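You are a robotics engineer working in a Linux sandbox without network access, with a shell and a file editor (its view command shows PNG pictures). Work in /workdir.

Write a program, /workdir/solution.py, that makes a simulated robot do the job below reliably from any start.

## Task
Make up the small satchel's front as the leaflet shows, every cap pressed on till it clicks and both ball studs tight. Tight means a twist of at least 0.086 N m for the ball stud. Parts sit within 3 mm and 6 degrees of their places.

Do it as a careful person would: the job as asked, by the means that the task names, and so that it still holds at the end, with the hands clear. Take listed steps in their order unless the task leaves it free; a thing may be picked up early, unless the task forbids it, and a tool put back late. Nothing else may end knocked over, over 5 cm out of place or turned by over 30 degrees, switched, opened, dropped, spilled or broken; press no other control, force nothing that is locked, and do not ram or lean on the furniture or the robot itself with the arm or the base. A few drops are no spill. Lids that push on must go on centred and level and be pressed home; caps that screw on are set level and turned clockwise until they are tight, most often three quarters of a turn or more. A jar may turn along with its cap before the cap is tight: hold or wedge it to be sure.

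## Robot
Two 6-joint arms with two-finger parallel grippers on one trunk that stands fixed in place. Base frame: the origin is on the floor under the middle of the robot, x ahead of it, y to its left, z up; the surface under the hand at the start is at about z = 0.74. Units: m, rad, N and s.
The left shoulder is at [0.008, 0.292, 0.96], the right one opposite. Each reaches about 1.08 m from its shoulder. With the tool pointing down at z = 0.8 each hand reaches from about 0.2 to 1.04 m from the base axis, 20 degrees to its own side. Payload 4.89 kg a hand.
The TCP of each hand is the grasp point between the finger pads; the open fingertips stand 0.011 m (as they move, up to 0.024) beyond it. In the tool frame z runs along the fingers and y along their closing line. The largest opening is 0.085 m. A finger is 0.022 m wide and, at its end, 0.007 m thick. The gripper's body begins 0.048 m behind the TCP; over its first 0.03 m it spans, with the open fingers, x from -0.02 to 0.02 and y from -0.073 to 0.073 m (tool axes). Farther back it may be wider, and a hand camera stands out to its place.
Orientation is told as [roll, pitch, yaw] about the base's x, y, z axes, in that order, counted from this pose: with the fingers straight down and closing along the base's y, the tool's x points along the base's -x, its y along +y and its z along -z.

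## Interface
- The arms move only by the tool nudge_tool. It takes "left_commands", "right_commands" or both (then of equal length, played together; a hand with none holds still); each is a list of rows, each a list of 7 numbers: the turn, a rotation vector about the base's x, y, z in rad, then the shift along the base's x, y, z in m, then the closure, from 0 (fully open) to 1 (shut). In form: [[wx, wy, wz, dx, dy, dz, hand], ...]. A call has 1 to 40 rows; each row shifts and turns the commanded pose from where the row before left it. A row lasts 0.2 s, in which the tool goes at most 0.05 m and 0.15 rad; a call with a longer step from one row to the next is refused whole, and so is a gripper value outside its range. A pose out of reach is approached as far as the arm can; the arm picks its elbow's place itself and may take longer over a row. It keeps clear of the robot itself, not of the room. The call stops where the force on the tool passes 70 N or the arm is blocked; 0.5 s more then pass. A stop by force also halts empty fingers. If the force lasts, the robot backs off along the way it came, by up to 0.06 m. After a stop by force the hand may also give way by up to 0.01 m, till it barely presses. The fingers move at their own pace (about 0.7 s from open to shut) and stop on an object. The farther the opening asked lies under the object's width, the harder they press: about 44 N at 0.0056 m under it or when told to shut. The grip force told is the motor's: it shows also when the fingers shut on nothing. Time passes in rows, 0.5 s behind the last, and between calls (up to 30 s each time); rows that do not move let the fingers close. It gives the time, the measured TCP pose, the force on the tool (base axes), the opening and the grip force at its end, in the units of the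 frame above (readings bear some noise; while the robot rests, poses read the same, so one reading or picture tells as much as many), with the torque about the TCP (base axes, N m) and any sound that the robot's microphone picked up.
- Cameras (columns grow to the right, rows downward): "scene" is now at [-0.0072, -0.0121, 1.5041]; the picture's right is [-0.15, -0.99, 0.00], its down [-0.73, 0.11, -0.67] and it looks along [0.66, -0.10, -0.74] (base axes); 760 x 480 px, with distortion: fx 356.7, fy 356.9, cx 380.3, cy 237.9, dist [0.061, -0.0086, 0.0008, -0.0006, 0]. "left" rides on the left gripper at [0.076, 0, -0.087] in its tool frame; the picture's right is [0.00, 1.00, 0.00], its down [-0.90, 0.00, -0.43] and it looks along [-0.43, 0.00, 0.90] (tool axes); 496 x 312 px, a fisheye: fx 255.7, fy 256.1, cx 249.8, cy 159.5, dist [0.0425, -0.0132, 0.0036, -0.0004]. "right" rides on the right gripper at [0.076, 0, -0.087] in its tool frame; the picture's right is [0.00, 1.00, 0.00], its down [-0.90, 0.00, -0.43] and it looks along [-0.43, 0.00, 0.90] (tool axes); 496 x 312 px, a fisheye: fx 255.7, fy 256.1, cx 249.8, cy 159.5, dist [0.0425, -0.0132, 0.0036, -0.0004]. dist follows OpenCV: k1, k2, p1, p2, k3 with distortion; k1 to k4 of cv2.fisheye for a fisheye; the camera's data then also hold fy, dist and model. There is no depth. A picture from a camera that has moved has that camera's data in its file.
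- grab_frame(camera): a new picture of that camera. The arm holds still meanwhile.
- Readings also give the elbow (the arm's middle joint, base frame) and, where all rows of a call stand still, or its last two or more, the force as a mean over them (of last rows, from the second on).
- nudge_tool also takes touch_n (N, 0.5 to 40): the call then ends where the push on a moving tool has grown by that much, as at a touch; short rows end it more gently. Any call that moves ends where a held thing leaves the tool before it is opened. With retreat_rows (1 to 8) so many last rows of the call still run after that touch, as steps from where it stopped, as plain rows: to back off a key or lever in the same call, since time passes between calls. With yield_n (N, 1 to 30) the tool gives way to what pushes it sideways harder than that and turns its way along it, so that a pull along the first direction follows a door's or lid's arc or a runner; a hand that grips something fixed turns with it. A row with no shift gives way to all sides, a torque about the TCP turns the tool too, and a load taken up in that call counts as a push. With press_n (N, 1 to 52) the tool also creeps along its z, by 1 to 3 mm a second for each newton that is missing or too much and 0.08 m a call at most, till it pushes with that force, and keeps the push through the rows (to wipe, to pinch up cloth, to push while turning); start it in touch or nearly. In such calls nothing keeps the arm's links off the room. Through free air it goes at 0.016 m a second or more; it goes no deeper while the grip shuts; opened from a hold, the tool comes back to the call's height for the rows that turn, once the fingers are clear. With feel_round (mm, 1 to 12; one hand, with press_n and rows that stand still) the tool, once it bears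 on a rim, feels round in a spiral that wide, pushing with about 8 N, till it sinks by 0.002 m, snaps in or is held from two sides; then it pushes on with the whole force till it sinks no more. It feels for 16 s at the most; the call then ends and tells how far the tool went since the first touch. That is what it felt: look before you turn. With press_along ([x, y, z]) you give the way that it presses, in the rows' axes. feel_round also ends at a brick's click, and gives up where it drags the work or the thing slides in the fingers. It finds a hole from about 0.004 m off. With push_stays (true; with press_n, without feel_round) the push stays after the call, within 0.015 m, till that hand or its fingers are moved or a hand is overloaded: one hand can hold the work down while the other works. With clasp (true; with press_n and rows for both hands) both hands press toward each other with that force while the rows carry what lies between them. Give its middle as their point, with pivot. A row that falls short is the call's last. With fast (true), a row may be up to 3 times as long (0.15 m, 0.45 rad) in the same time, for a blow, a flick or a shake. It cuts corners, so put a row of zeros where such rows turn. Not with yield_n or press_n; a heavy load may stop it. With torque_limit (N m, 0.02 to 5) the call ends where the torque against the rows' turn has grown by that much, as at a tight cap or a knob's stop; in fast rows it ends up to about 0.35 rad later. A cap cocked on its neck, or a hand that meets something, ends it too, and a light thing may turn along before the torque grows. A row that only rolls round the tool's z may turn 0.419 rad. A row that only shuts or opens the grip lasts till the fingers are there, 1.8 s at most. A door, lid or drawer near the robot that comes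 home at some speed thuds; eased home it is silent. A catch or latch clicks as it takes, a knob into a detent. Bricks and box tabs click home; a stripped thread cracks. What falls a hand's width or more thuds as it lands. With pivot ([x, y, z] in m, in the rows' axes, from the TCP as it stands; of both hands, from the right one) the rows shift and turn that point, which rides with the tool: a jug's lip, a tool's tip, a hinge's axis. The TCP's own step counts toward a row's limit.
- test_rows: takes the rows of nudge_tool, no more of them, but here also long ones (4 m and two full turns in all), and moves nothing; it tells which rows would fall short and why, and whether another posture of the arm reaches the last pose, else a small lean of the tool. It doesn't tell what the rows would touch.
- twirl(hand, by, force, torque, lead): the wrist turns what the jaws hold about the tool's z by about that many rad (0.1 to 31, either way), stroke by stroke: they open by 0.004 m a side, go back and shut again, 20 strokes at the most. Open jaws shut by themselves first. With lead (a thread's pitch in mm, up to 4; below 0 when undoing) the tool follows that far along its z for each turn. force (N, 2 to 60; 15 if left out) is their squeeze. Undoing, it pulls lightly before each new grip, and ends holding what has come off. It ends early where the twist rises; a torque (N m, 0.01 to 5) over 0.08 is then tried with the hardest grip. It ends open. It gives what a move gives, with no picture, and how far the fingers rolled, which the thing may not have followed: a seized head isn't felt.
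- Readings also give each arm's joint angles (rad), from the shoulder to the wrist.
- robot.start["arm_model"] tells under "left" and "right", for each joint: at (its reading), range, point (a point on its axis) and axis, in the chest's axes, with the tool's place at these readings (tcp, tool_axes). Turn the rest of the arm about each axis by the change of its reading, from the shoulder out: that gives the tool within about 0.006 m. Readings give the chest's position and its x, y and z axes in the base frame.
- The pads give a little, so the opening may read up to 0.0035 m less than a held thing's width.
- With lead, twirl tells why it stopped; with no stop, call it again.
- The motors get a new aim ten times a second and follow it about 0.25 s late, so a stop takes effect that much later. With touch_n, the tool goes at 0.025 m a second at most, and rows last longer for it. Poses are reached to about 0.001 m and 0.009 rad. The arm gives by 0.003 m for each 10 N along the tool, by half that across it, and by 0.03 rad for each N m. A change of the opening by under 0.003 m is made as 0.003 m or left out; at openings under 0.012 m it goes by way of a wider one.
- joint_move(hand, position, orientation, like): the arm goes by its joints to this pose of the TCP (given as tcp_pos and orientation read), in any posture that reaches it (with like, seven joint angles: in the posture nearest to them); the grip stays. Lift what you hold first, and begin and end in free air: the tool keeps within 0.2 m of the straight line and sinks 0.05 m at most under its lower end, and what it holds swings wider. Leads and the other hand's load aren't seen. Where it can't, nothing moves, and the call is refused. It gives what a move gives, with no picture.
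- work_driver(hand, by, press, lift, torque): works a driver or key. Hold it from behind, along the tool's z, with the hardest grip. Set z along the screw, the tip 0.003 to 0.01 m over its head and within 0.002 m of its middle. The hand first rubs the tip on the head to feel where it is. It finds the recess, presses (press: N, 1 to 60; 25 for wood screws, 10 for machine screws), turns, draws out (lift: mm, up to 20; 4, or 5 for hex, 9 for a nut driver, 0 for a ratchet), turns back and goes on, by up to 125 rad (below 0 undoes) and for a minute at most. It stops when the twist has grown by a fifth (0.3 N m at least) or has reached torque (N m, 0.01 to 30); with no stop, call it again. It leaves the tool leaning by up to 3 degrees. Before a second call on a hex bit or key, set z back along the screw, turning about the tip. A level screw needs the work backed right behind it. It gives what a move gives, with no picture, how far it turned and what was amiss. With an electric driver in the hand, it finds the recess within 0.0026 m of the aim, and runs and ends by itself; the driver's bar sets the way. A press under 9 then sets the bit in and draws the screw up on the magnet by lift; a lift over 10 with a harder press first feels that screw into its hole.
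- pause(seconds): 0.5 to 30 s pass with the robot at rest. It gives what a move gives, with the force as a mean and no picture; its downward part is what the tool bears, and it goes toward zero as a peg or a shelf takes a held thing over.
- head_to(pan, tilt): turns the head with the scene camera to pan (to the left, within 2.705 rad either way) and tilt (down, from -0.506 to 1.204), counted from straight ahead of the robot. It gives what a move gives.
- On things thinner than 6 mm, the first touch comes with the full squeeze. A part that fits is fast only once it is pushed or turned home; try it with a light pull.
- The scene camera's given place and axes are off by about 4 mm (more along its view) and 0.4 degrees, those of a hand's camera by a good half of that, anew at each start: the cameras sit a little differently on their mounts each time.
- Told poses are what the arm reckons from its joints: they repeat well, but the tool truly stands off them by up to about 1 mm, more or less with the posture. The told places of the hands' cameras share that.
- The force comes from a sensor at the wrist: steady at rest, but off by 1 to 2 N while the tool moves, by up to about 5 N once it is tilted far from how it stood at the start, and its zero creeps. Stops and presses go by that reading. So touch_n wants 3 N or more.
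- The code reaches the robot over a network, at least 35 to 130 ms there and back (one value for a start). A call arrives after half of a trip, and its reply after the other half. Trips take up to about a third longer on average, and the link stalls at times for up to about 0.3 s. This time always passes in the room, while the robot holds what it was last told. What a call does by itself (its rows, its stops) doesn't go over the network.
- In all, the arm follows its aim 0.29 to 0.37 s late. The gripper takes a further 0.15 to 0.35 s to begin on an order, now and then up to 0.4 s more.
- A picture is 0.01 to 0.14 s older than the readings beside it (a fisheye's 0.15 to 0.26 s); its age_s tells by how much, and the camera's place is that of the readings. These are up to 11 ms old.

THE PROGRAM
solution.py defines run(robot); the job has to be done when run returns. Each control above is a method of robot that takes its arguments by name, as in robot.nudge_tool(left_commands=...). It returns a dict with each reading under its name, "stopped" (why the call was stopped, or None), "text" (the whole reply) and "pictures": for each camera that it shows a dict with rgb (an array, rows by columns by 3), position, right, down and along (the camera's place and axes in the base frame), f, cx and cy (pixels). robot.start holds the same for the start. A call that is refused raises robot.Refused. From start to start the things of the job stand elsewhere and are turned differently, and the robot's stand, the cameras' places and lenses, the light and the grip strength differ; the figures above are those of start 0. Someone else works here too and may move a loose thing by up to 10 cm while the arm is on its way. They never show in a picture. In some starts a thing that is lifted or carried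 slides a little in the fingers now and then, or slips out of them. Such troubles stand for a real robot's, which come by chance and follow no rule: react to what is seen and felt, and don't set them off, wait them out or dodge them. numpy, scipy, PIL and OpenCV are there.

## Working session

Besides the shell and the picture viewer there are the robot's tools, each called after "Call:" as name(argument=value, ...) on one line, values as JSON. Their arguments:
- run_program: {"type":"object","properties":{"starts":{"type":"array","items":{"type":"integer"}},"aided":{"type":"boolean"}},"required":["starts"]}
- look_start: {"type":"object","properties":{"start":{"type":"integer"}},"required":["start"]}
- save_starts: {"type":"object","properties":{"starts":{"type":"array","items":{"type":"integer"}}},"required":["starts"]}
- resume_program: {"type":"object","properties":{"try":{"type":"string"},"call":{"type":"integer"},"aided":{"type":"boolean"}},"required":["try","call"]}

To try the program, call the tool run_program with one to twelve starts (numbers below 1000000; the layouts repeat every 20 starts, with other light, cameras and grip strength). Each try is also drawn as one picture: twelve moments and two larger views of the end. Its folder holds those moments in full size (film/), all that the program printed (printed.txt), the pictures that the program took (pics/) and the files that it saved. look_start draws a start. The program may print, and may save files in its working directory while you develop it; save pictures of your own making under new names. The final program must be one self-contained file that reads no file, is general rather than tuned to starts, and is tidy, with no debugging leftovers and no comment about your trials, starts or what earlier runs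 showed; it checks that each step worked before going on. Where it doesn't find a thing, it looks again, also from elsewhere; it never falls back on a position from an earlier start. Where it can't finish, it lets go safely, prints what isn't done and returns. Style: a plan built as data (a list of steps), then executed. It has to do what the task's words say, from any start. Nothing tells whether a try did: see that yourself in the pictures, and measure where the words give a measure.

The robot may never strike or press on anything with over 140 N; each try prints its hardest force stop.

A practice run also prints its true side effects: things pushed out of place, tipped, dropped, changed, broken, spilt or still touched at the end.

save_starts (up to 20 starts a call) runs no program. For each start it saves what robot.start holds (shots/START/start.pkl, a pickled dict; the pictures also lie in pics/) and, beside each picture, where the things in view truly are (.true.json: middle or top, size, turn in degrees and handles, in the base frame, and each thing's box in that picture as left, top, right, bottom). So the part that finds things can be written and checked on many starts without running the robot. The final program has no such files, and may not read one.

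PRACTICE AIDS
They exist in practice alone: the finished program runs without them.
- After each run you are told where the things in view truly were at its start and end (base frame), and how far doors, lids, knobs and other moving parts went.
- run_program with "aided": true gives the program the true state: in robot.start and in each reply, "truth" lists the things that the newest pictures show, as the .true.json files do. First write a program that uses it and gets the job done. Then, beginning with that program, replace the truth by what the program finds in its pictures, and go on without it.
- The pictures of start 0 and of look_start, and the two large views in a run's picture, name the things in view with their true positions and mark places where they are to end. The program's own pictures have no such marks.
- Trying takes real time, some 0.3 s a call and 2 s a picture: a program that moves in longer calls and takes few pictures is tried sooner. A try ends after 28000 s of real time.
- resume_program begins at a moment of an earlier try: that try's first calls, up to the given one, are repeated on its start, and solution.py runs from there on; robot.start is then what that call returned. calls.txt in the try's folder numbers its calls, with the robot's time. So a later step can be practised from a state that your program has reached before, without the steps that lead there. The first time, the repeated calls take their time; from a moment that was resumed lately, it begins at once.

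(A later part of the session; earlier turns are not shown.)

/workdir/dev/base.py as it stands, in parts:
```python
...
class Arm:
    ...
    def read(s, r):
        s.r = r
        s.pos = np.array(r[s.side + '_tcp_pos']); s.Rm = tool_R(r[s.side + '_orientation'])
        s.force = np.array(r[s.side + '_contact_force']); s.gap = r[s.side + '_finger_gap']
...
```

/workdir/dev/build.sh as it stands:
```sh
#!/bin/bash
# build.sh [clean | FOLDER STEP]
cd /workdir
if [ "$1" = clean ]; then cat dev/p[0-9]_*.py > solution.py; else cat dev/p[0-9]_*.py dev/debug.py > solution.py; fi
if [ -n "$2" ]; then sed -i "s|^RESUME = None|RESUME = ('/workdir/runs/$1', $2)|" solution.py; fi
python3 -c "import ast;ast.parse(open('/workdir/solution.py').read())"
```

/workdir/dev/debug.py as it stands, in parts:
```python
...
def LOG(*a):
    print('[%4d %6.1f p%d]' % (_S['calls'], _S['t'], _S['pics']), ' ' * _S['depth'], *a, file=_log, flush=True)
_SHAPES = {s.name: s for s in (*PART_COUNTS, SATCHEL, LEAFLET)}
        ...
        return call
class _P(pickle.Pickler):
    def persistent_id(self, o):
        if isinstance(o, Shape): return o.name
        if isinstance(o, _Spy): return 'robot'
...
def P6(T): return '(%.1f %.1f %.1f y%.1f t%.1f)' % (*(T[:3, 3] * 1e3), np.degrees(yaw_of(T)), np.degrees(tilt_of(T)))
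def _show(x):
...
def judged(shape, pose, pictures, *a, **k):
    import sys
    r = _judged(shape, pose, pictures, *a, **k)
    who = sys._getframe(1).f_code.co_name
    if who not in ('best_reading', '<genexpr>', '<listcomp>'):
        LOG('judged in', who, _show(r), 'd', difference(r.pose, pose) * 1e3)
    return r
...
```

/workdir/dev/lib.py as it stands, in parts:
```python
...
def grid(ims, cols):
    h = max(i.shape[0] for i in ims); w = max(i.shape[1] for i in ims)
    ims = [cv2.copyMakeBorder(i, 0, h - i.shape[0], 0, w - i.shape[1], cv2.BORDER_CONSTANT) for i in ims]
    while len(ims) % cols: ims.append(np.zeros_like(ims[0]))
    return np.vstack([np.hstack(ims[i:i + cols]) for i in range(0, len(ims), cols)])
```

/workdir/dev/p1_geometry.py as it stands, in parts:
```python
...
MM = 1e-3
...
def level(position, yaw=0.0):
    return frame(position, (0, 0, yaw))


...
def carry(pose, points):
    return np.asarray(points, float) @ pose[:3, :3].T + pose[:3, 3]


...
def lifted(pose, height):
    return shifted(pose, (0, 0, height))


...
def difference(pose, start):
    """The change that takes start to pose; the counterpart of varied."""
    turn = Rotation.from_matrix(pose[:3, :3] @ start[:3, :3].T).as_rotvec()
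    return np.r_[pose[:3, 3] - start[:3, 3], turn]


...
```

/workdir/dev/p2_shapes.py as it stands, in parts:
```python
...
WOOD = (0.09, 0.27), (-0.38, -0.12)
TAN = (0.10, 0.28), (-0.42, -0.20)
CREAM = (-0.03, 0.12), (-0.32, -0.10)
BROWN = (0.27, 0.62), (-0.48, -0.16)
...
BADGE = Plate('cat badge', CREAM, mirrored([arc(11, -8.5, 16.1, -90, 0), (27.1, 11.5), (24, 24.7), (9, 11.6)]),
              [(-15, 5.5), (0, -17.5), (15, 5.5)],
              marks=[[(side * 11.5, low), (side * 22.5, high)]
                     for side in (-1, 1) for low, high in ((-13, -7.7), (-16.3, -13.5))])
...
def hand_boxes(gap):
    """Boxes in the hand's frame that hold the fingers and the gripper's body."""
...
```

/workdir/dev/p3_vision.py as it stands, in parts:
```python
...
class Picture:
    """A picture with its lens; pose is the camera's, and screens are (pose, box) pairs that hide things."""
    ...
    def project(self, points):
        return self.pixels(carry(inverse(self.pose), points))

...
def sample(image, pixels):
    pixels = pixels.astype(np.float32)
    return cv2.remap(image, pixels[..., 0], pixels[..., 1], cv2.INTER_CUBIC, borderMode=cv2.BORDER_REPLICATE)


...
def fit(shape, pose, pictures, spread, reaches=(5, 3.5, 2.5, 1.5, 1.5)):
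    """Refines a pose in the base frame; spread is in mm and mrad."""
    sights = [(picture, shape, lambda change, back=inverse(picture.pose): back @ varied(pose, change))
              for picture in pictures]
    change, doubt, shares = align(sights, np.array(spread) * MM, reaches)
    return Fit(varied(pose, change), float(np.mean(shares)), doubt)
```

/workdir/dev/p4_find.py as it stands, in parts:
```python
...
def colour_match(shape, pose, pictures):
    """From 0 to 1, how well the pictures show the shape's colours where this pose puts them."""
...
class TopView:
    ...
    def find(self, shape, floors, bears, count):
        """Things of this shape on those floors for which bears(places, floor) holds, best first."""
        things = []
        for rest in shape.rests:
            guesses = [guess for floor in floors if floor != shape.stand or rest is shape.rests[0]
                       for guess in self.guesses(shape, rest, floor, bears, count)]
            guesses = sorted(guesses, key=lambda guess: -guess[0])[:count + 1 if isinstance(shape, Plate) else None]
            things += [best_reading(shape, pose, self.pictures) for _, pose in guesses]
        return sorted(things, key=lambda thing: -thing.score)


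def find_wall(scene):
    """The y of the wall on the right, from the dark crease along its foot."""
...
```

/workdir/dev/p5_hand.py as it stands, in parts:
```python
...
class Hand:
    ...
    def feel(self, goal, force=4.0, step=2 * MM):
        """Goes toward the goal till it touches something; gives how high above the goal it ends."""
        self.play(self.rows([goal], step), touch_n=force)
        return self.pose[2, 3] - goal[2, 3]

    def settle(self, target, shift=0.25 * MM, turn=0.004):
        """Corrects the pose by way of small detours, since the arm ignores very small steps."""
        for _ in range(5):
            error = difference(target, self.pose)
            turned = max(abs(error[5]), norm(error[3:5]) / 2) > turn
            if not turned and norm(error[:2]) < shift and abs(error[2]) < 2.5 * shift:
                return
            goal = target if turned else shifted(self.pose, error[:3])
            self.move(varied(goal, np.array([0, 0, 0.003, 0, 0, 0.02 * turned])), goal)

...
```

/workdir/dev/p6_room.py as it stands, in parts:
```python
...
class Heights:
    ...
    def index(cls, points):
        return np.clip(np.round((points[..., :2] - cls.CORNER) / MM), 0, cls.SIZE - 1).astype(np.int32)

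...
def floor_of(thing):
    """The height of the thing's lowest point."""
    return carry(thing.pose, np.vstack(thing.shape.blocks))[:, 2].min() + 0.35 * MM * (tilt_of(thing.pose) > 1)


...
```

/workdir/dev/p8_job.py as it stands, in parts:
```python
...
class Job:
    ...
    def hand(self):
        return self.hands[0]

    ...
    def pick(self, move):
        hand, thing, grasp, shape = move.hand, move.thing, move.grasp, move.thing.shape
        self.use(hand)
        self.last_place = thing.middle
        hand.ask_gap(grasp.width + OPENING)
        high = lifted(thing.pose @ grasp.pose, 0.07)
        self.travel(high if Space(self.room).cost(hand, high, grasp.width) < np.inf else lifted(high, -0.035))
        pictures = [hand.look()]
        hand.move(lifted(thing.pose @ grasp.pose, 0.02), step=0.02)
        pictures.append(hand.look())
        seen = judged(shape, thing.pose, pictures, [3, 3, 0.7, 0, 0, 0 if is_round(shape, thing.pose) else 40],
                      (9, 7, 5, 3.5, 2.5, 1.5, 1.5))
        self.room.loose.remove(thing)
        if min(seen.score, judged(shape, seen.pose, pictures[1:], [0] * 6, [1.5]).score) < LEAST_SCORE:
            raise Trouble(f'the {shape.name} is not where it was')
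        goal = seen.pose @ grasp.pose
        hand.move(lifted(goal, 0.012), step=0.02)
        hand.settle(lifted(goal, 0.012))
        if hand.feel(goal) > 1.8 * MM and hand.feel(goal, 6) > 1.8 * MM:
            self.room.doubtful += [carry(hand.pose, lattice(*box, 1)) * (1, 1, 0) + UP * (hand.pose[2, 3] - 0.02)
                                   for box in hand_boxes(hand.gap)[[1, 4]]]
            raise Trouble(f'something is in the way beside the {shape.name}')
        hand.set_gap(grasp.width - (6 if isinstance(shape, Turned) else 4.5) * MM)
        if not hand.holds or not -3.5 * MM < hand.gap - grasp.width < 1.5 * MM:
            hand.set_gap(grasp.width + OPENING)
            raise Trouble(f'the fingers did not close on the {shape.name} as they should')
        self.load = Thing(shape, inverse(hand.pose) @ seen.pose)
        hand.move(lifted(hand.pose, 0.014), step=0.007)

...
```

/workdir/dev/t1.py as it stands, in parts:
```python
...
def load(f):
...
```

```bash
cd /workdir; python3 - <<'EOF'
s=open('dev/debug.py').read()
i=s.index('class _P('); j=s.index('def P6')
s=s[:i]+'''def _pack(o, memo):
    if isinstance(o, Shape): return ('#shape', o.name)
    if isinstance(o, _Spy): return ('#robot',)
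    if isinstance(o, (list, tuple)): return type(o)(_pack(x, memo) for x in o)
    if type(o).__name__ in globals() and hasattr(o, '__dict__') and type(o).__module__ == Job.__module__:
        return ('#obj', type(o).__name__, {k: _pack(v, memo) for k, v in o.__dict__.items()})
    return o
def _unpack(o, robot):
    if isinstance(o, tuple) and o and isinstance(o[0], str) and o[0].startswith('#'):
        if o[0] == '#shape': return _SHAPES[o[1]]
        if o[0] == '#robot': return robot
        r = object.__new__(globals()[o[1]]); r.__dict__.update({k: _unpack(v, robot) for k, v in o[2].items()}); return r
    if isinstance(o, (list, tuple)): return type(o)(_unpack(x, robot) for x in o)
    return o
def _dump(o, name): pickle.dump(_pack(o, {}), open(name, 'wb'))
def _load(name, robot=None): return _unpack(pickle.load(open(name, 'rb')), robot)
'''+s[j:]
open('dev/debug.py','w').write(s)
EOF
dev/build.sh; cat runs/017*/log.txt | head -50
```

```text
[   9   16.9 p4]  =calibrate left mount [-2.84  0.8   2.86  3.91 -1.91  3.82] rise 1.5 sat (617.1 -144.6 782.0 y-94.6 t0.0)
[  15   27.8 p7]  =note_parts 
          ring tab(807.1 196.5 761.0 y-95.0 t0.0) s0.72
          ring tab(793.1 41.3 761.0 y-95.6 t0.0) s0.71
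          pocket panel(617.8 135.0 761.0 y-95.0 t0.0) s0.65
          flap panel(707.5 127.1 761.0 y-95.1 t0.0) s0.65
          cat badge(809.8 118.0 761.0 y-95.2 t0.0) s0.59
[  22   52.0 p10]  =calibrate right mount [-3.2   0.54  4.54 -5.54 -1.74 -1.19] rise -0.2 sat (616.2 -144.9 782.0 y-94.7 t0.0)
[  28   63.4 p13]  =note_parts 
          eye cap(646.5 -429.9 755.0 y-0.0 t0.0) s0.92
          eye cap(635.6 -473.6 755.0 y-0.0 t0.0) s0.92
          rivet cap(548.2 -451.7 755.0 y-0.0 t0.0) s0.85
          rivet cap(591.9 -462.7 755.0 y-0.0 t0.0) s0.80
          rivet cap(602.7 -419.0 755.0 y-0.0 t0.0) s0.80
          rivet cap(559.0 -408.0 755.0 y0.0 t0.0) s0.78
          ball stud(734.1 -451.7 755.0 y-0.0 t0.0) s0.78
          ball stud(723.0 -495.3 755.0 y-0.0 t0.0) s0.74
          rivet cap(537.3 -495.5 755.0 y0.0 t0.0) s0.71
          rivet cap(581.0 -506.3 755.0 y-0.0 t0.0) s0.71
          nose cap(624.9 -517.4 755.0 y0.0 t0.0) s0.69
          closing strap(659.3 -383.6 761.0 y-104.0 t0.0) s0.67
          silver concho(690.2 -440.8 755.0 y0.0 t0.0) s0.64
          silver concho(679.4 -484.5 755.0 y0.0 t0.0) s0.63
          closing strap(671.3 -336.0 761.0 y-103.9 t0.0) s0.62
[  28   63.4 p13]  ====== 0 lay the flap panel at (0, 42.1) mm cpu 42
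[  28   63.4 p13]  Traceback (most recent call last):
  File "solution.py", line 1560, in run
    _run(spy)
    ~~~~^^^^^
  File "solution.py", line 1452, in run
    job.do(steps[0])
    ~~~~~~^^^^^^^^^^
  File "solution.py", line 1546, in _do2
    self.room.overview = None; _dump(self, 'job%02d.pkl' % k); self.room.overview = ov
                               ~~~~~^^^^^^^^^^^^^^^^^^^^^^^^^
  File "solution.py", line 1489, in _dump
    with open(name, 'wb') as f: _P(f).dump(o)
                                ~~~~~~~~~~^^^
_pickle.PicklingError: Can't pickle <class '<run_path>.Job'>: import of module '<run_path>' failed

[  28   63.4 p13]  END cpu 42 real 122
```

Call:
run_program(starts=[44])

```text
start 44: the program ran to its end; ended at 610 s after 282 calls; force stops 0; side effects: none; picture: runs/018_start44/film.png
truly, at the start (base frame, m): small satchel middle [0.633, -0.148, 0.77], turned -95.0 degrees; pocket panel middle [0.618, 0.133, 0.759], turned -95.0 degrees; flap panel middle [0.708, 0.125, 0.759], turned -95.0 degrees; cat badge middle [0.81, 0.116, 0.759], turned -95.0 degrees; closing strap middle [0.672, -0.337, 0.759], turned -104.0 degrees; ring tab middle [0.819, 0.194, 0.759], turned -95.0 degrees; silver concho middle [0.69, -0.442, 0.757], turned -104.0 degrees; closing strap middle [0.66, -0.385, 0.759], turned -104.0 degrees; ring tab middle [0.805, 0.038, 0.759], turned -95.0 degrees; silver concho middle [0.68, -0.486, 0.757], turned -104.0 degrees; ball stud middle [0.734, -0.453, 0.768], turned -104.0 degrees; ball stud middle [0.723, -0.496, 0.768], turned -104.0 degrees; rivet cap middle [0.559, -0.409, 0.758], turned -104.0 degrees; rivet cap middle [0.549, -0.453, 0.758], turned -104.0 degrees; rivet cap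 middle [0.538, -0.497, 0.758], turned -104.0 degrees; rivet cap middle [0.603, -0.42, 0.758], turned -104.0 degrees
truly, at the end (base frame, m): small satchel middle [0.633, -0.148, 0.77], turned -95.0 degrees; pocket panel middle [0.577, -0.144, 0.784], turned -95.0 degrees; flap panel middle [0.657, -0.149, 0.784], turned -95.0 degrees; cat badge middle [0.81, 0.116, 0.759], turned -95.0 degrees; closing strap middle [0.672, -0.337, 0.759], turned -104.0 degrees; ring tab middle [0.819, 0.194, 0.759], turned -95.0 degrees; silver concho middle [0.69, -0.442, 0.757], turned -104.0 degrees; closing strap middle [0.66, -0.385, 0.759], turned -104.0 degrees; ring tab middle [0.805, 0.038, 0.759], turned -95.0 degrees; silver concho middle [0.68, -0.486, 0.757], turned -104.0 degrees; ball stud middle [0.734, -0.453, 0.768], turned -104.0 degrees; ball stud middle [0.723, -0.496, 0.768], turned -104.0 degrees; rivet cap middle [0.58, -0.054, 0.79], turned -117.0 degrees; rivet cap middle [0.549, -0.453, 0.758], turned -104.0 degrees; rivet cap middle [0.538, -0.497, 0.758], turned -104.0 degrees; rivet cap middle [0.603, -0.42, 0.758], turned -104.0 degrees
the cat badge is not where it was; looking again
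the cat badge is not where it was; looking again
the cat badge is not where it was; looking again
the cat badge is not where it was; looking again
the cat badge is not where it was; looking again
the cat badge is not where it was; looking again
the cat badge is not where it was; looking again
the cat badge is not where it was; looking again
the cat badge is not where it was; looking again
the cat badge is not where it was; looking again
Stopped: could not lay the cat badge at (0, 44.5) mm. Not done: lay the cat badge at (0, 44.5) mm; press the nose cap at (0, 27) mm; press the eye cap at (-15, 50) mm; press the eye cap at (15, 50) mm; lay the closing strap at (-54.1, -2) mm; lay the closing strap at (54.1, -2) mm; lay the ring tab at (-89.2, 48.1) mm; lay the ring tab at (89.2, 48.1) mm; press the rivet cap at (-89.2, 48.1) mm; press the rivet cap at (-54.1, 48.1) mm; press the rivet cap at (54.1, 48.1) mm; press the rivet cap at (89.2, 48.1) mm; lay the silver concho at (-54.1, -44.1) mm; lay the silver concho at (54.1, -44.1) mm; screw the ball stud at (-54.1, -44.1) mm; screw the ball stud at (54.1, -44.1) mm
```

```bash
cd /workdir; sed -n '28,140p' runs/018*/log.txt | cut -c1-220; tail -2 runs/018*/log.txt
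```

```text
[  32   94.3 p15]   judged in pick flap panel(707.3 126.5 761.3 y-95.2 t0.0) s0.78 d [-0.28 -0.63  0.26  0.    0.   -1.42]
[  32   94.3 p15]   judged in pick flap panel(707.3 126.5 761.3 y-95.2 t0.0) s0.78 d [-0.  0.  0.  0.  0.  0.]
[  39  104.9 p15]   =feel 0.2 xy [0.21 0.45] F[ 0.   0.  -0.1] ()
[  40  107.2 p15]   =set_gap asked 51.7 gap 55.9 grip 21 F[0.2 0.1 0.2]
[  41  108.8 p15]  put_on lay the flap panel at (0, 42.1) mm (0.0 42.1 4.0 y-0.0 t0.0)
[  45  114.1 p16]    judged in check_load flap panel(659.0 -148.4 805.9 y-94.7 t0.1) s0.72 d [ 0.28  0.02  0.67  0.29 -0.57  1.39]
[  45  114.1 p16]   =check_load gap 55.9 grip 20 load (-0.4 -0.0 -14.6 y179.9 t0.3)
[  45  114.1 p16]   =check_satchel True (615.8 -144.9 782.0 y-94.9 t0.0)
[  51  124.5 p16]   =feel 2.1 xy [-0.68 -0.15] F[0.5 0.  0.3] (4,)
[  52  125.9 p16]  =set_gap asked 62.2 gap 62.4 grip 0 F[ 0.5  0.1 -0.2]
[  53  127.6 p16]  confirm lay the flap panel at (0, 42.1) mm
[  54  127.6 p17]   =check_satchel True (616.2 -144.8 782.0 y-94.8 t0.0)
[  54  127.6 p17]   judged in confirm flap panel(657.3 -148.9 786.7 y-94.9 t0.2) s0.81 d [-0.84 -0.62  0.66  0.29 -3.82 -2.01]
[  54  127.6 p17]  ====== 1 lay the pocket panel at (0, -40.1) mm cpu 48
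[  54  127.6 p17]  =choose Move right pocket panel(617.8 135.2 761.0 y-95.1 t0.0) s0.62 c0.6 hand(617.8 135.2 776.6 y84.9 t0.0) -> (576.2 -141.4 801.6 y85.2 t0.0) final
[  54  127.6 p17]  pick Move right pocket panel(617.8 135.2 761.0 y-95.1 t0.0) s0.62 c0.6 hand(617.8 135.2 776.6 y84.9 t0.0) -> (576.2 -141.4 801.6 y85.2 t0.0) final
[  58  132.6 p19]   judged in pick pocket panel(617.5 134.8 761.2 y-95.2 t0.0) s0.62 d [-0.37 -0.41  0.18  0.    0.   -2.3 ]
[  58  132.6 p19]   judged in pick pocket panel(617.5 134.8 761.2 y-95.2 t0.0) s0.56 d [-0.  0.  0.  0.  0. -0.]
[  65  143.5 p19]   =feel 0.4 xy [ 0.34 -0.1 ] F[0.  0.4 0. ] ()
[  66  145.9 p19]   =set_gap asked 49.7 gap 54.0 grip 20 F[-0.1  0.3  0.3]
[  67  147.5 p19]  put_on lay the pocket panel at (0, -40.1) mm (0.0 -40.1 4.0 y0.0 t0.0)
[  71  152.9 p20]    judged in check_load pocket panel(576.7 -140.7 806.1 y-94.6 t0.1) s0.76 d [ 0.48  0.32  0.09 -2.01 -0.5   2.07]
[  71  152.9 p20]   =check_load gap 54.0 grip 20 load (0.4 -0.1 -16.0 y179.7 t0.2)
[  71  152.9 p20]   =check_satchel True (616.4 -144.7 782.0 y-94.8 t0.0)
[  73  157.5 p20]   =feel 1.3 xy [-0.21  0.08] F[-0.8 -0.1  2.4] (4,)
[  74  159.1 p20]  =set_gap asked 60.2 gap 60.0 grip 0 F[-0.1 -0.1  0.4]
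[  75  160.8 p20]  confirm lay the pocket panel at (0, -40.1) mm
[  76  160.8 p21]   =check_satchel True (616.5 -144.9 782.0 y-94.8 t0.0)
[  76  160.8 p21]   judged in confirm pocket panel(576.3 -141.1 786.4 y-94.7 t0.2) s0.82 d [-0.27  0.4   0.45 -2.65 -0.61  1.76]
[  76  160.8 p21]  ====== 2 press the rivet cap at (-89.2, -44.1) mm cpu 49
[  76  160.8 p21]  =choose Move right rivet cap(558.7 -408.2 755.0 y0.0 t0.0) s0.70 c0.0 hand(558.7 -408.2 780.3 y0.0 t0.0) -> (580.1 -52.3 811.3 y-4.8 t0.0) final
[  76  160.8 p21]  pick Move right rivet cap(558.7 -408.2 755.0 y0.0 t0.0) s0.70 c0.0 hand(558.7 -408.2 780.3 y0.0 t0.0) -> (580.1 -52.3 811.3 y-4.8 t0.0) final
[  80  167.6 p23]   judged in pick rivet cap(559.0 -408.3 755.5 y-0.0 t0.0) s0.66 d [ 0.26 -0.04  0.49  0.   -0.   -0.  ]
[  80  167.6 p23]   judged in pick rivet cap(559.0 -408.3 755.5 y-0.0 t0.0) s0.68 d [ 0.  0.  0. -0.  0.  0.]
[  87  178.2 p23]   =feel 0.5 xy [ 0.13 -0.54] F[ 0.1  0.4 -0.6] ()
[  88  180.6 p23]   =set_gap asked 7.8 gap 13.9 grip 21 F[ 0.2  0.5 -0.4]
[  89  182.2 p23]  put_on press the rivet cap at (-89.2, -44.1) mm (-89.2 -44.1 4.0 y90.0 t0.0)
[  93  188.4 p24]    judged in check_load rivet cap(580.1 -53.3 797.1 y-4.8 t0.3) s0.70 d [ 0.62 -0.52  0.06 -0.   -0.   -0.  ]
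[  93  188.4 p24]   =check_load gap 13.9 grip 21 load (0.6 -0.1 -25.7 y0.3 t0.2)
[  93  188.4 p24]   =check_satchel True (616.1 -145.5 782.0 y-94.8 t0.0)
[  95  192.3 p24]   =feel 2.5 xy [-0.06 -0.09] F[0.2 0.7 1.2] (4,)
[  96  194.6 p24]      > nudge_tool ['heard: snap'] stopped in row 8 (right hand): the force on the tool changed by as much as was asked; the commanded pose now lies on the row's line, as far along as t {}
[  96  194.6 p24]  =feel 11.0 xy [0.1 0.2] F[0.4 0.7 0.8] (15, 0.0012)
[  97  196.2 p24]  =set_gap asked 19.8 gap 19.7 grip 0 F[0.  0.7 0.2]
[  98  197.8 p24]  confirm press the rivet cap at (-89.2, -44.1) mm
[  99  197.8 p25]   =check_satchel True (616.0 -145.5 782.0 y-94.7 t0.0)
[  99  197.8 p25]   judged in confirm rivet cap(579.4 -52.9 786.3 y-94.7 t0.0) s0.71 d [ 0.03  0.02  0.28 -0.   -0.    0.  ]
[  99  197.8 p25]  ====== 3 press the rivet cap at (89.2, -44.1) mm cpu 52
[  99  197.8 p25]  =choose Move right rivet cap(580.7 -507.5 755.0 y0.0 t0.0) s0.58 c0.0 hand(580.7 -507.5 780.3 y0.0 t0.0) -> (564.7 -230.7 811.3 y-4.7 t0.0) final
[  99  197.8 p25]  pick Move right rivet cap(580.7 -507.5 755.0 y0.0 t0.0) s0.58 c0.0 hand(580.7 -507.5 780.3 y0.0 t0.0) -> (564.7 -230.7 811.3 y-4.7 t0.0) final
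[ 103  204.6 p27]   judged in pick rivet cap(581.0 -506.8 755.2 y0.0 t0.0) s0.57 d [ 0.34  0.65  0.25  0.   -0.   -0.  ]
[ 103  204.6 p27]   judged in pick rivet cap(581.0 -506.8 755.2 y0.0 t0.0) s0.65 d [ 0.  0.  0. -0. -0.  0.]
[ 106  209.7 p27]   =feel -0.1 xy [0.2  0.01] F[-0.3  0.3  0.2] ()
[ 107  212.0 p27]   =set_gap asked 7.8 gap 13.9 grip 21 F[0.  0.  0.2]
[ 108  213.6 p27]  put_on press the rivet cap at (89.2, -44.1) mm (89.2 -44.1 4.0 y90.0 t0.0)
[ 112  218.9 p28]    judged in check_load rivet cap(564.7 -230.8 797.1 y-4.7 t0.0) s0.73 d [ 0.34 -0.11  0.05 -0.   -0.   -0.  ]
[ 112  218.9 p28]   =check_load gap 13.9 grip 21 load (0.4 -0.1 -24.9 y-0.3 t0.3)
[ 112  218.9 p28]   =check_satchel True (616.6 -144.8 782.0 y-94.7 t0.0)
[ 118  228.6 p28]   =feel 2.7 xy [0.25 0.03] F[0.4 0.7 1.3] (4,)
[ 119  230.8 p28]      > nudge_tool ['heard: snap'] stopped in row 8 (right hand): the force on the tool changed by as much as was asked; the commanded pose now lies on the row's line, as far along as t {}
[ 119  230.8 p28]  =feel 11.4 xy [0.1 0.1] F[0.4 0.6 0.3] (15, 0.0012)
[ 120  232.4 p28]  =set_gap asked 19.8 gap 19.7 grip 0 F[ 0.3  0.5 -0.1]
[ 121  234.0 p28]  confirm press the rivet cap at (89.2, -44.1) mm
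[ 122  234.0 p29]   =check_satchel True (616.3 -144.7 782.0 y-94.7 t0.0)
[ 122  234.0 p29]   judged in confirm rivet cap(565.1 -230.1 786.3 y-94.7 t0.0) s0.68 d [ 0.08 -0.15  0.27 -0.    0.   -0.  ]
[ 122  234.0 p29]  ====== 4 lay the cat badge at (0, 44.5) mm cpu 54
[ 122  234.0 p29]  =choose Move left cat badge(809.8 117.9 761.0 y-95.2 t0.0) s0.60 c2.1 hand(810.8 117.8 776.6 y-5.2 t0.0) -> (661.6 -148.5 805.6 y-4.7 t0.0) final
[ 122  234.0 p29]  pick Move left cat badge(809.8 117.9 761.0 y-95.2 t0.0) s0.60 c2.1 hand(810.8 117.8 776.6 y-5.2 t0.0) -> (661.6 -148.5 805.6 y-4.7 t0.0) final
[ 127  242.8 p31]   judged in pick cat badge(809.8 117.9 761.7 y-95.2 t0.0) s0.20 d [-0.01 -0.07  0.68 -0.    0.   -1.  ]
[ 127  242.8 p31]   judged in pick cat badge(809.8 117.9 761.7 y-95.2 t0.0) s0.18 d [ 0. -0.  0. -0.  0. -0.]
[ 127  242.8 p31]  !! pick Trouble the cat badge is not where it was
[ 127  242.8 p31]  recover
[ 134  252.3 p34]   =note_parts 
          ring tab(807.0 196.4 761.0 y-95.2 t0.0) s0.74
          ring tab(792.9 41.1 761.0 y-95.2 t0.0) s0.72
          cat badge(809.7 117.8 761.0 y-95.2 t0.0) s0.26
[ 134  252.3 p34]  =choose Move left cat badge(809.7 117.8 761.0 y-95.2 t0.0) s0.26 c1.6 hand(810.7 117.7 776.6 y-5.2 t0.0) -> (661.6 -148.5 805.6 y-4.7 t0.0) final
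[ 134  252.3 p34]  pick Move left cat badge(809.7 117.8 761.0 y-95.2 t0.0) s0.26 c1.6 hand(810.7 117.7 776.6 y-5.2 t0.0) -> (661.6 -148.5 805.6 y-4.7 t0.0) final
[ 138  266.2 p36]   judged in pick cat badge(809.9 117.7 761.5 y-95.1 t0.0) s0.25 d [ 0.12 -0.07  0.54  0.   -0.    1.53]
[ 138  266.2 p36]   judged in pick cat badge(809.9 117.7 761.5 y-95.1 t0.0) s0.18 d [ 0. -0.  0.  0. -0. -0.]
[ 138  266.2 p36]  !! pick Trouble the cat badge is not where it was
[ 138  266.2 p36]  recover
[ 145  275.6 p39]   =note_parts 
          ring tab(806.9 196.5 761.0 y-94.9 t0.0) s0.77
          ring tab(792.9 41.1 761.0 y-95.5 t0.0) s0.75
          cat badge(809.7 117.9 761.0 y-95.2 t0.0) s0.25
[ 145  275.6 p39]  =choose Move left cat badge(809.7 117.9 761.0 y-95.2 t0.0) s0.25 c1.6 hand(810.7 117.8 776.6 y-5.2 t0.0) -> (661.6 -148.5 805.6 y-4.7 t0.0) final
[ 145  275.6 p39]  pick Move left cat badge(809.7 117.9 761.0 y-95.2 t0.0) s0.25 c1.6 hand(810.7 117.8 776.6 y-5.2 t0.0) -> (661.6 -148.5 805.6 y-4.7 t0.0) final
[ 149  288.6 p41]   judged in pick cat badge(810.0 117.8 761.6 y-95.1 t0.0) s0.20 d [ 0.28 -0.12  0.58  0.    0.    0.56]
[ 149  288.6 p41]   judged in pick cat badge(810.0 117.8 761.6 y-95.1 t0.0) s0.17 d [ 0. -0.  0.  0.  0. -0.]
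[ 149  288.6 p41]  !! pick Trouble the cat badge is not where it was
[ 149  288.6 p41]  recover
[ 156  297.9 p44]   =note_parts 
          ring tab(806.9 196.6 761.0 y-95.2 t0.0) s0.74
          ring tab(793.2 41.2 761.0 y-95.2 t0.0) s0.72
[ 156  297.9 p44]   search cat badge
[ 162  311.5 p47]    =note_parts 
          ring tab(807.0 196.6 761.0 y-95.2 t0.0) s0.75
          ring tab(793.2 41.2 761.0 y-94.9 t0.0) s0.75
[ 168  326.4 p50]    =note_parts 
          ring tab(793.3 41.1 761.0 y-95.4 t0.0) s0.76
          ring tab(807.2 196.5 761.0 y-95.5 t0.0) s0.69
[ 174  343.5 p53]    =note_parts 
          ring tab(806.8 196.5 761.0 y-95.4 t0.0) s0.74
          cat badge(809.6 117.9 761.0 y-95.2 t0.0) s0.68
[ 174  343.5 p53]  =choose Move left cat badge(809.6 117.9 761.0 y-95.2 t0.0) s0.68 c1.6 hand(810.6 117.8 776.6 y-5.2 t0.0) -> (661.6 -148.5 805.6 y-4.7 t0.0) final
[ 174  343.5 p53]  pick Move left cat badge(809.6 117.9 761.0 y-95.2 t0.0) s0.68 c1.6 hand(810.6 117.8 776.6 y-5.2 t0.0) -> (661.6 -148.5 805.6 y-4.7 t0.0) final
[ 178  357.6 p55]   judged in pick cat badge(809.9 117.9 761.4 y-95.1 t0.0) s0.21 d [ 0.36 -0.02  0.42  0.   -0.    1.37]
[ 178  357.6 p55]   judged in pick cat badge(809.9 117.9 761.4 y-95.1 t0.0) s0.17 d [-0. -0. -0.  0. -0. -0.]
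[ 178  357.6 p55]  !! pick Trouble the cat badge is not where it was
[ 178  357.6 p55]  recover
[ 185  367.0 p58]   =note_parts 
          ring tab(807.0 196.7 761.0 y-95.1 t0.0) s0.76
          ring tab(792.9 41.4 761.0 y-95.5 t0.0) s0.76
[ 282  610.1 p103]  END cpu 236 real 1000
```

```bash
cd /workdir; export OMP_NUM_THREADS=1; cat >> dev/lib.py <<'EOF'
def shots(run):
    S=pickle.load(open(glob.glob('/workdir/runs/%s*/shots.pkl'%run)[0],'rb')); out={}
    for s in S:
        p=Picture(s['data'],s['gains']); p.pose=s['pose']; p.hand=s['hand']; p.screens=[(p.hand,b) for b in hand_boxes(s['gap'])]; p.info=s; out[s['n']]=p
    return out
def raw(p,scale=2): return cv2.resize(p.info['data']['rgb'][:,:,::-1],None,fx=scale,fy=scale,interpolation=cv2.INTER_CUBIC)
EOF
python3 - <<'EOF'
exec(open('/workdir/dev/lib.py').read())
P=shots('018'); T=level((.8098,.1179,.7612),np.radians(-95.2))
for n in (5,6,7,30,31,32,33,34,51,52,53):
    p=P[n]; pts=carry(T,BADGE.spots[0][1]); px=p.project(pts)[None]
    print(n,p.info['gains'],np.median(sample(p.info['data']['rgb'].astype(np.float32),px)[0],0),np.median(sample(p.tint,px)[0],0),'col %.2f'%colour_match(BADGE,T,[p]),'share %.2f'%fit(BADGE,T,[p],[1,1,1,0,0,10]).share)
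cv2.imwrite('pics/a.png',grid([raw(P[n],1.5) for n in (30,31,6,52)],2))
EOF
```

```text
5 [0.95 1.   1.18] [238.88 206.42 141.24] [ 0.09 -0.21  0.11 -0.21] col 0.90 share 0.67
6 [0.95 1.   1.18] [244.26 212.24 145.37] [ 0.08 -0.2   0.16 -0.2 ] col 0.96 share 0.65
7 [0.95 1.   1.18] [253.82 220.34 149.71] [ 0.08 -0.21  0.22 -0.21] col 0.89 share 0.68
30 [0.95 1.   1.18] [194.64 162.52 105.81] [ 0.12 -0.25  0.12 -0.25] col 0.30 share 0.76
31 [0.95 1.   1.18] [187.46 156.78 101.38] [ 0.13 -0.26  0.13 -0.26] col 0.25 share 0.76
32 [0.95 1.   1.18] [228.85 190.15 124.78] [ 0.12 -0.24  0.12 -0.24] col 0.34 share 0.77
33 [0.95 1.   1.18] [238.6  199.24 132.59] [ 0.12 -0.23  0.14 -0.23] col 0.38 share 0.78
34 [0.95 1.   1.18] [225.29 187.59 123.36] [ 0.12 -0.24  0.12 -0.24] col 0.31 share 0.77
51 [0.95 1.   1.18] [254.33 228.08 154.95] [ 0.05 -0.21  0.19 -0.21] col 0.95 share 0.85
52 [0.95 1.   1.18] [254.51 234.01 157.33] [ 0.02 -0.23  0.17 -0.22] col 0.98 share 0.71
53 [0.95 1.   1.18] [253.35 223.92 150.17] [ 0.06 -0.21  0.19 -0.21] col 0.95 share 0.66
```

View /workdir/pics/a.png

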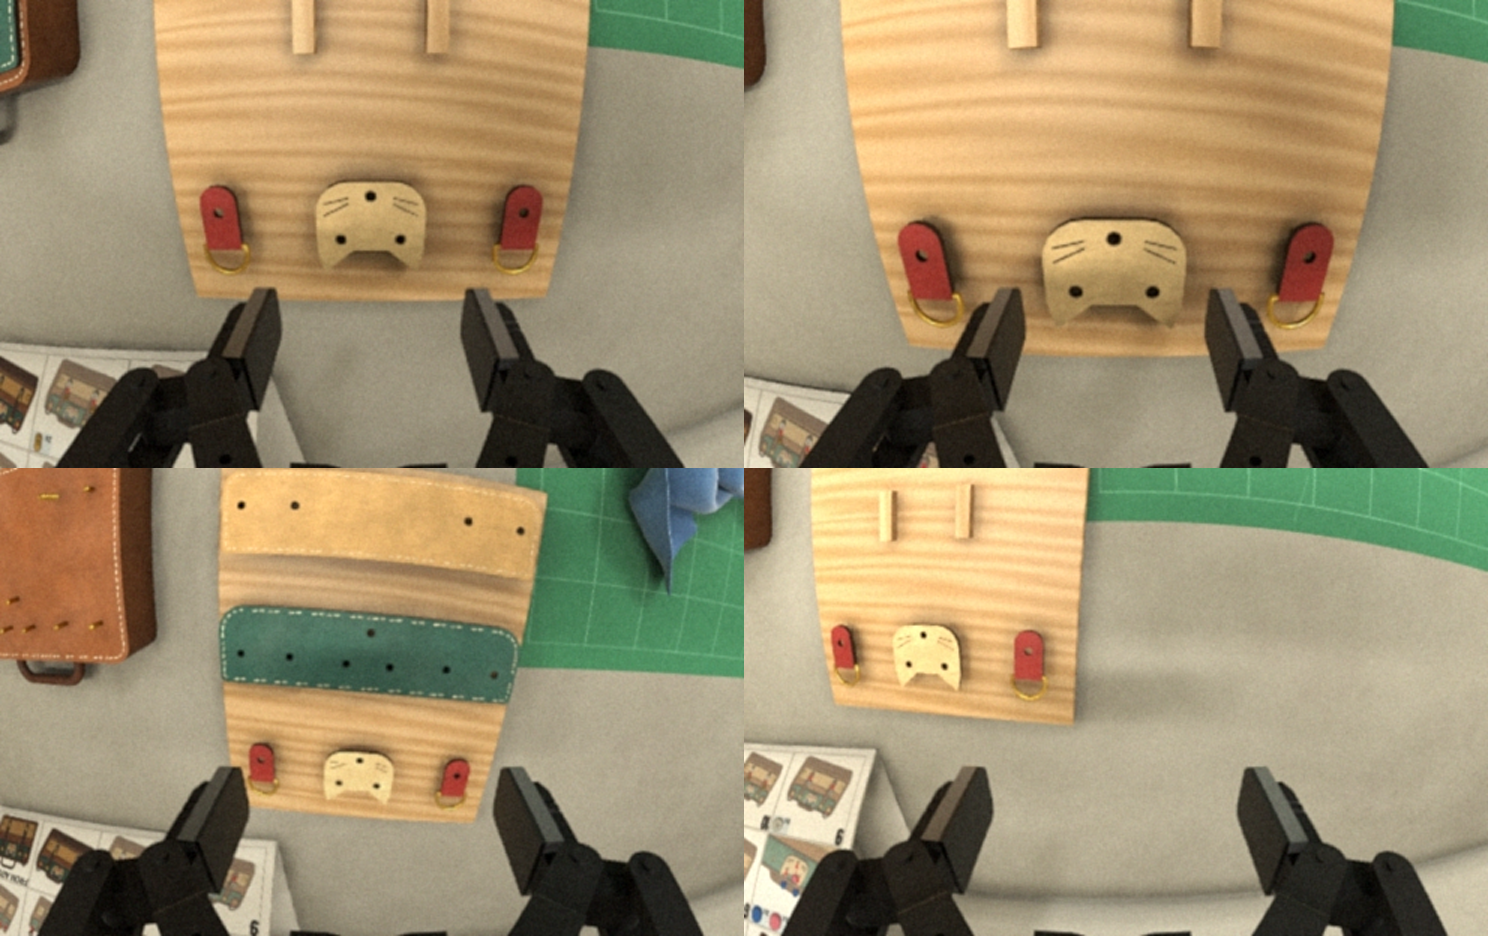

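```bash
cd /workdir; cat > dev/ed.py <<'EOF'
def sub(f,a,b):
    import glob
    f=glob.glob('/workdir/dev/%s*.py'%f)[0]; s=open(f).read(); assert s.count(a)==1,(f,a,s.count(a)); open(f,'w').write(s.replace(a,b))
def between(f,a,b,new):
    import glob
    f=glob.glob('/workdir/dev/%s*.py'%f)[0]; s=open(f).read(); i=s.index(a); j=s.index(b,i) if b else len(s); open(f,'w').write(s[:i]+new+s[j:])
EOF
python3 - <<'EOF'
exec(open('/workdir/dev/ed.py').read())
sub('p2',"CREAM = (-0.03, 0.12), (-0.32, -0.10)","CREAM = (-0.03, 0.18), (-0.35, -0.10)")
sub('p2',"TAN = (0.10, 0.28), (-0.42, -0.20)","TAN = (0.08, 0.32), (-0.47, -0.18)")
sub('p8',"        hand.settle(lifted(goal, 0.012))\n        if hand.feel(goal) >","        hand.settle(lifted(goal, 0.012), 0.8 * MM, 0.012)\n        if hand.feel(goal) >")
sub('p5',"shift=0.25 * MM, turn=0.004","shift=0.35 * MM, turn=0.005")
sub('p4',"""        return sorted(things, key=lambda thing: -thing.score)


def find_wall""","""        for thing in things:
            thing.score *= 1 if abs(floor_of(thing) - shape.stand) < 3.5 * MM else 0.8
        return sorted(things, key=lambda thing: -thing.score)


def find_wall""")
sub('debug',"LOG('judged in', who, _show(r), 'd', difference(r.pose, pose) * 1e3)","LOG('judged in', who, _show(r), 'col %.2f' % colour_match(shape, r.pose, pictures), 'd', difference(r.pose, pose) * 1e3)")
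EOF
dev/build.sh
```

```text
(no output)
```

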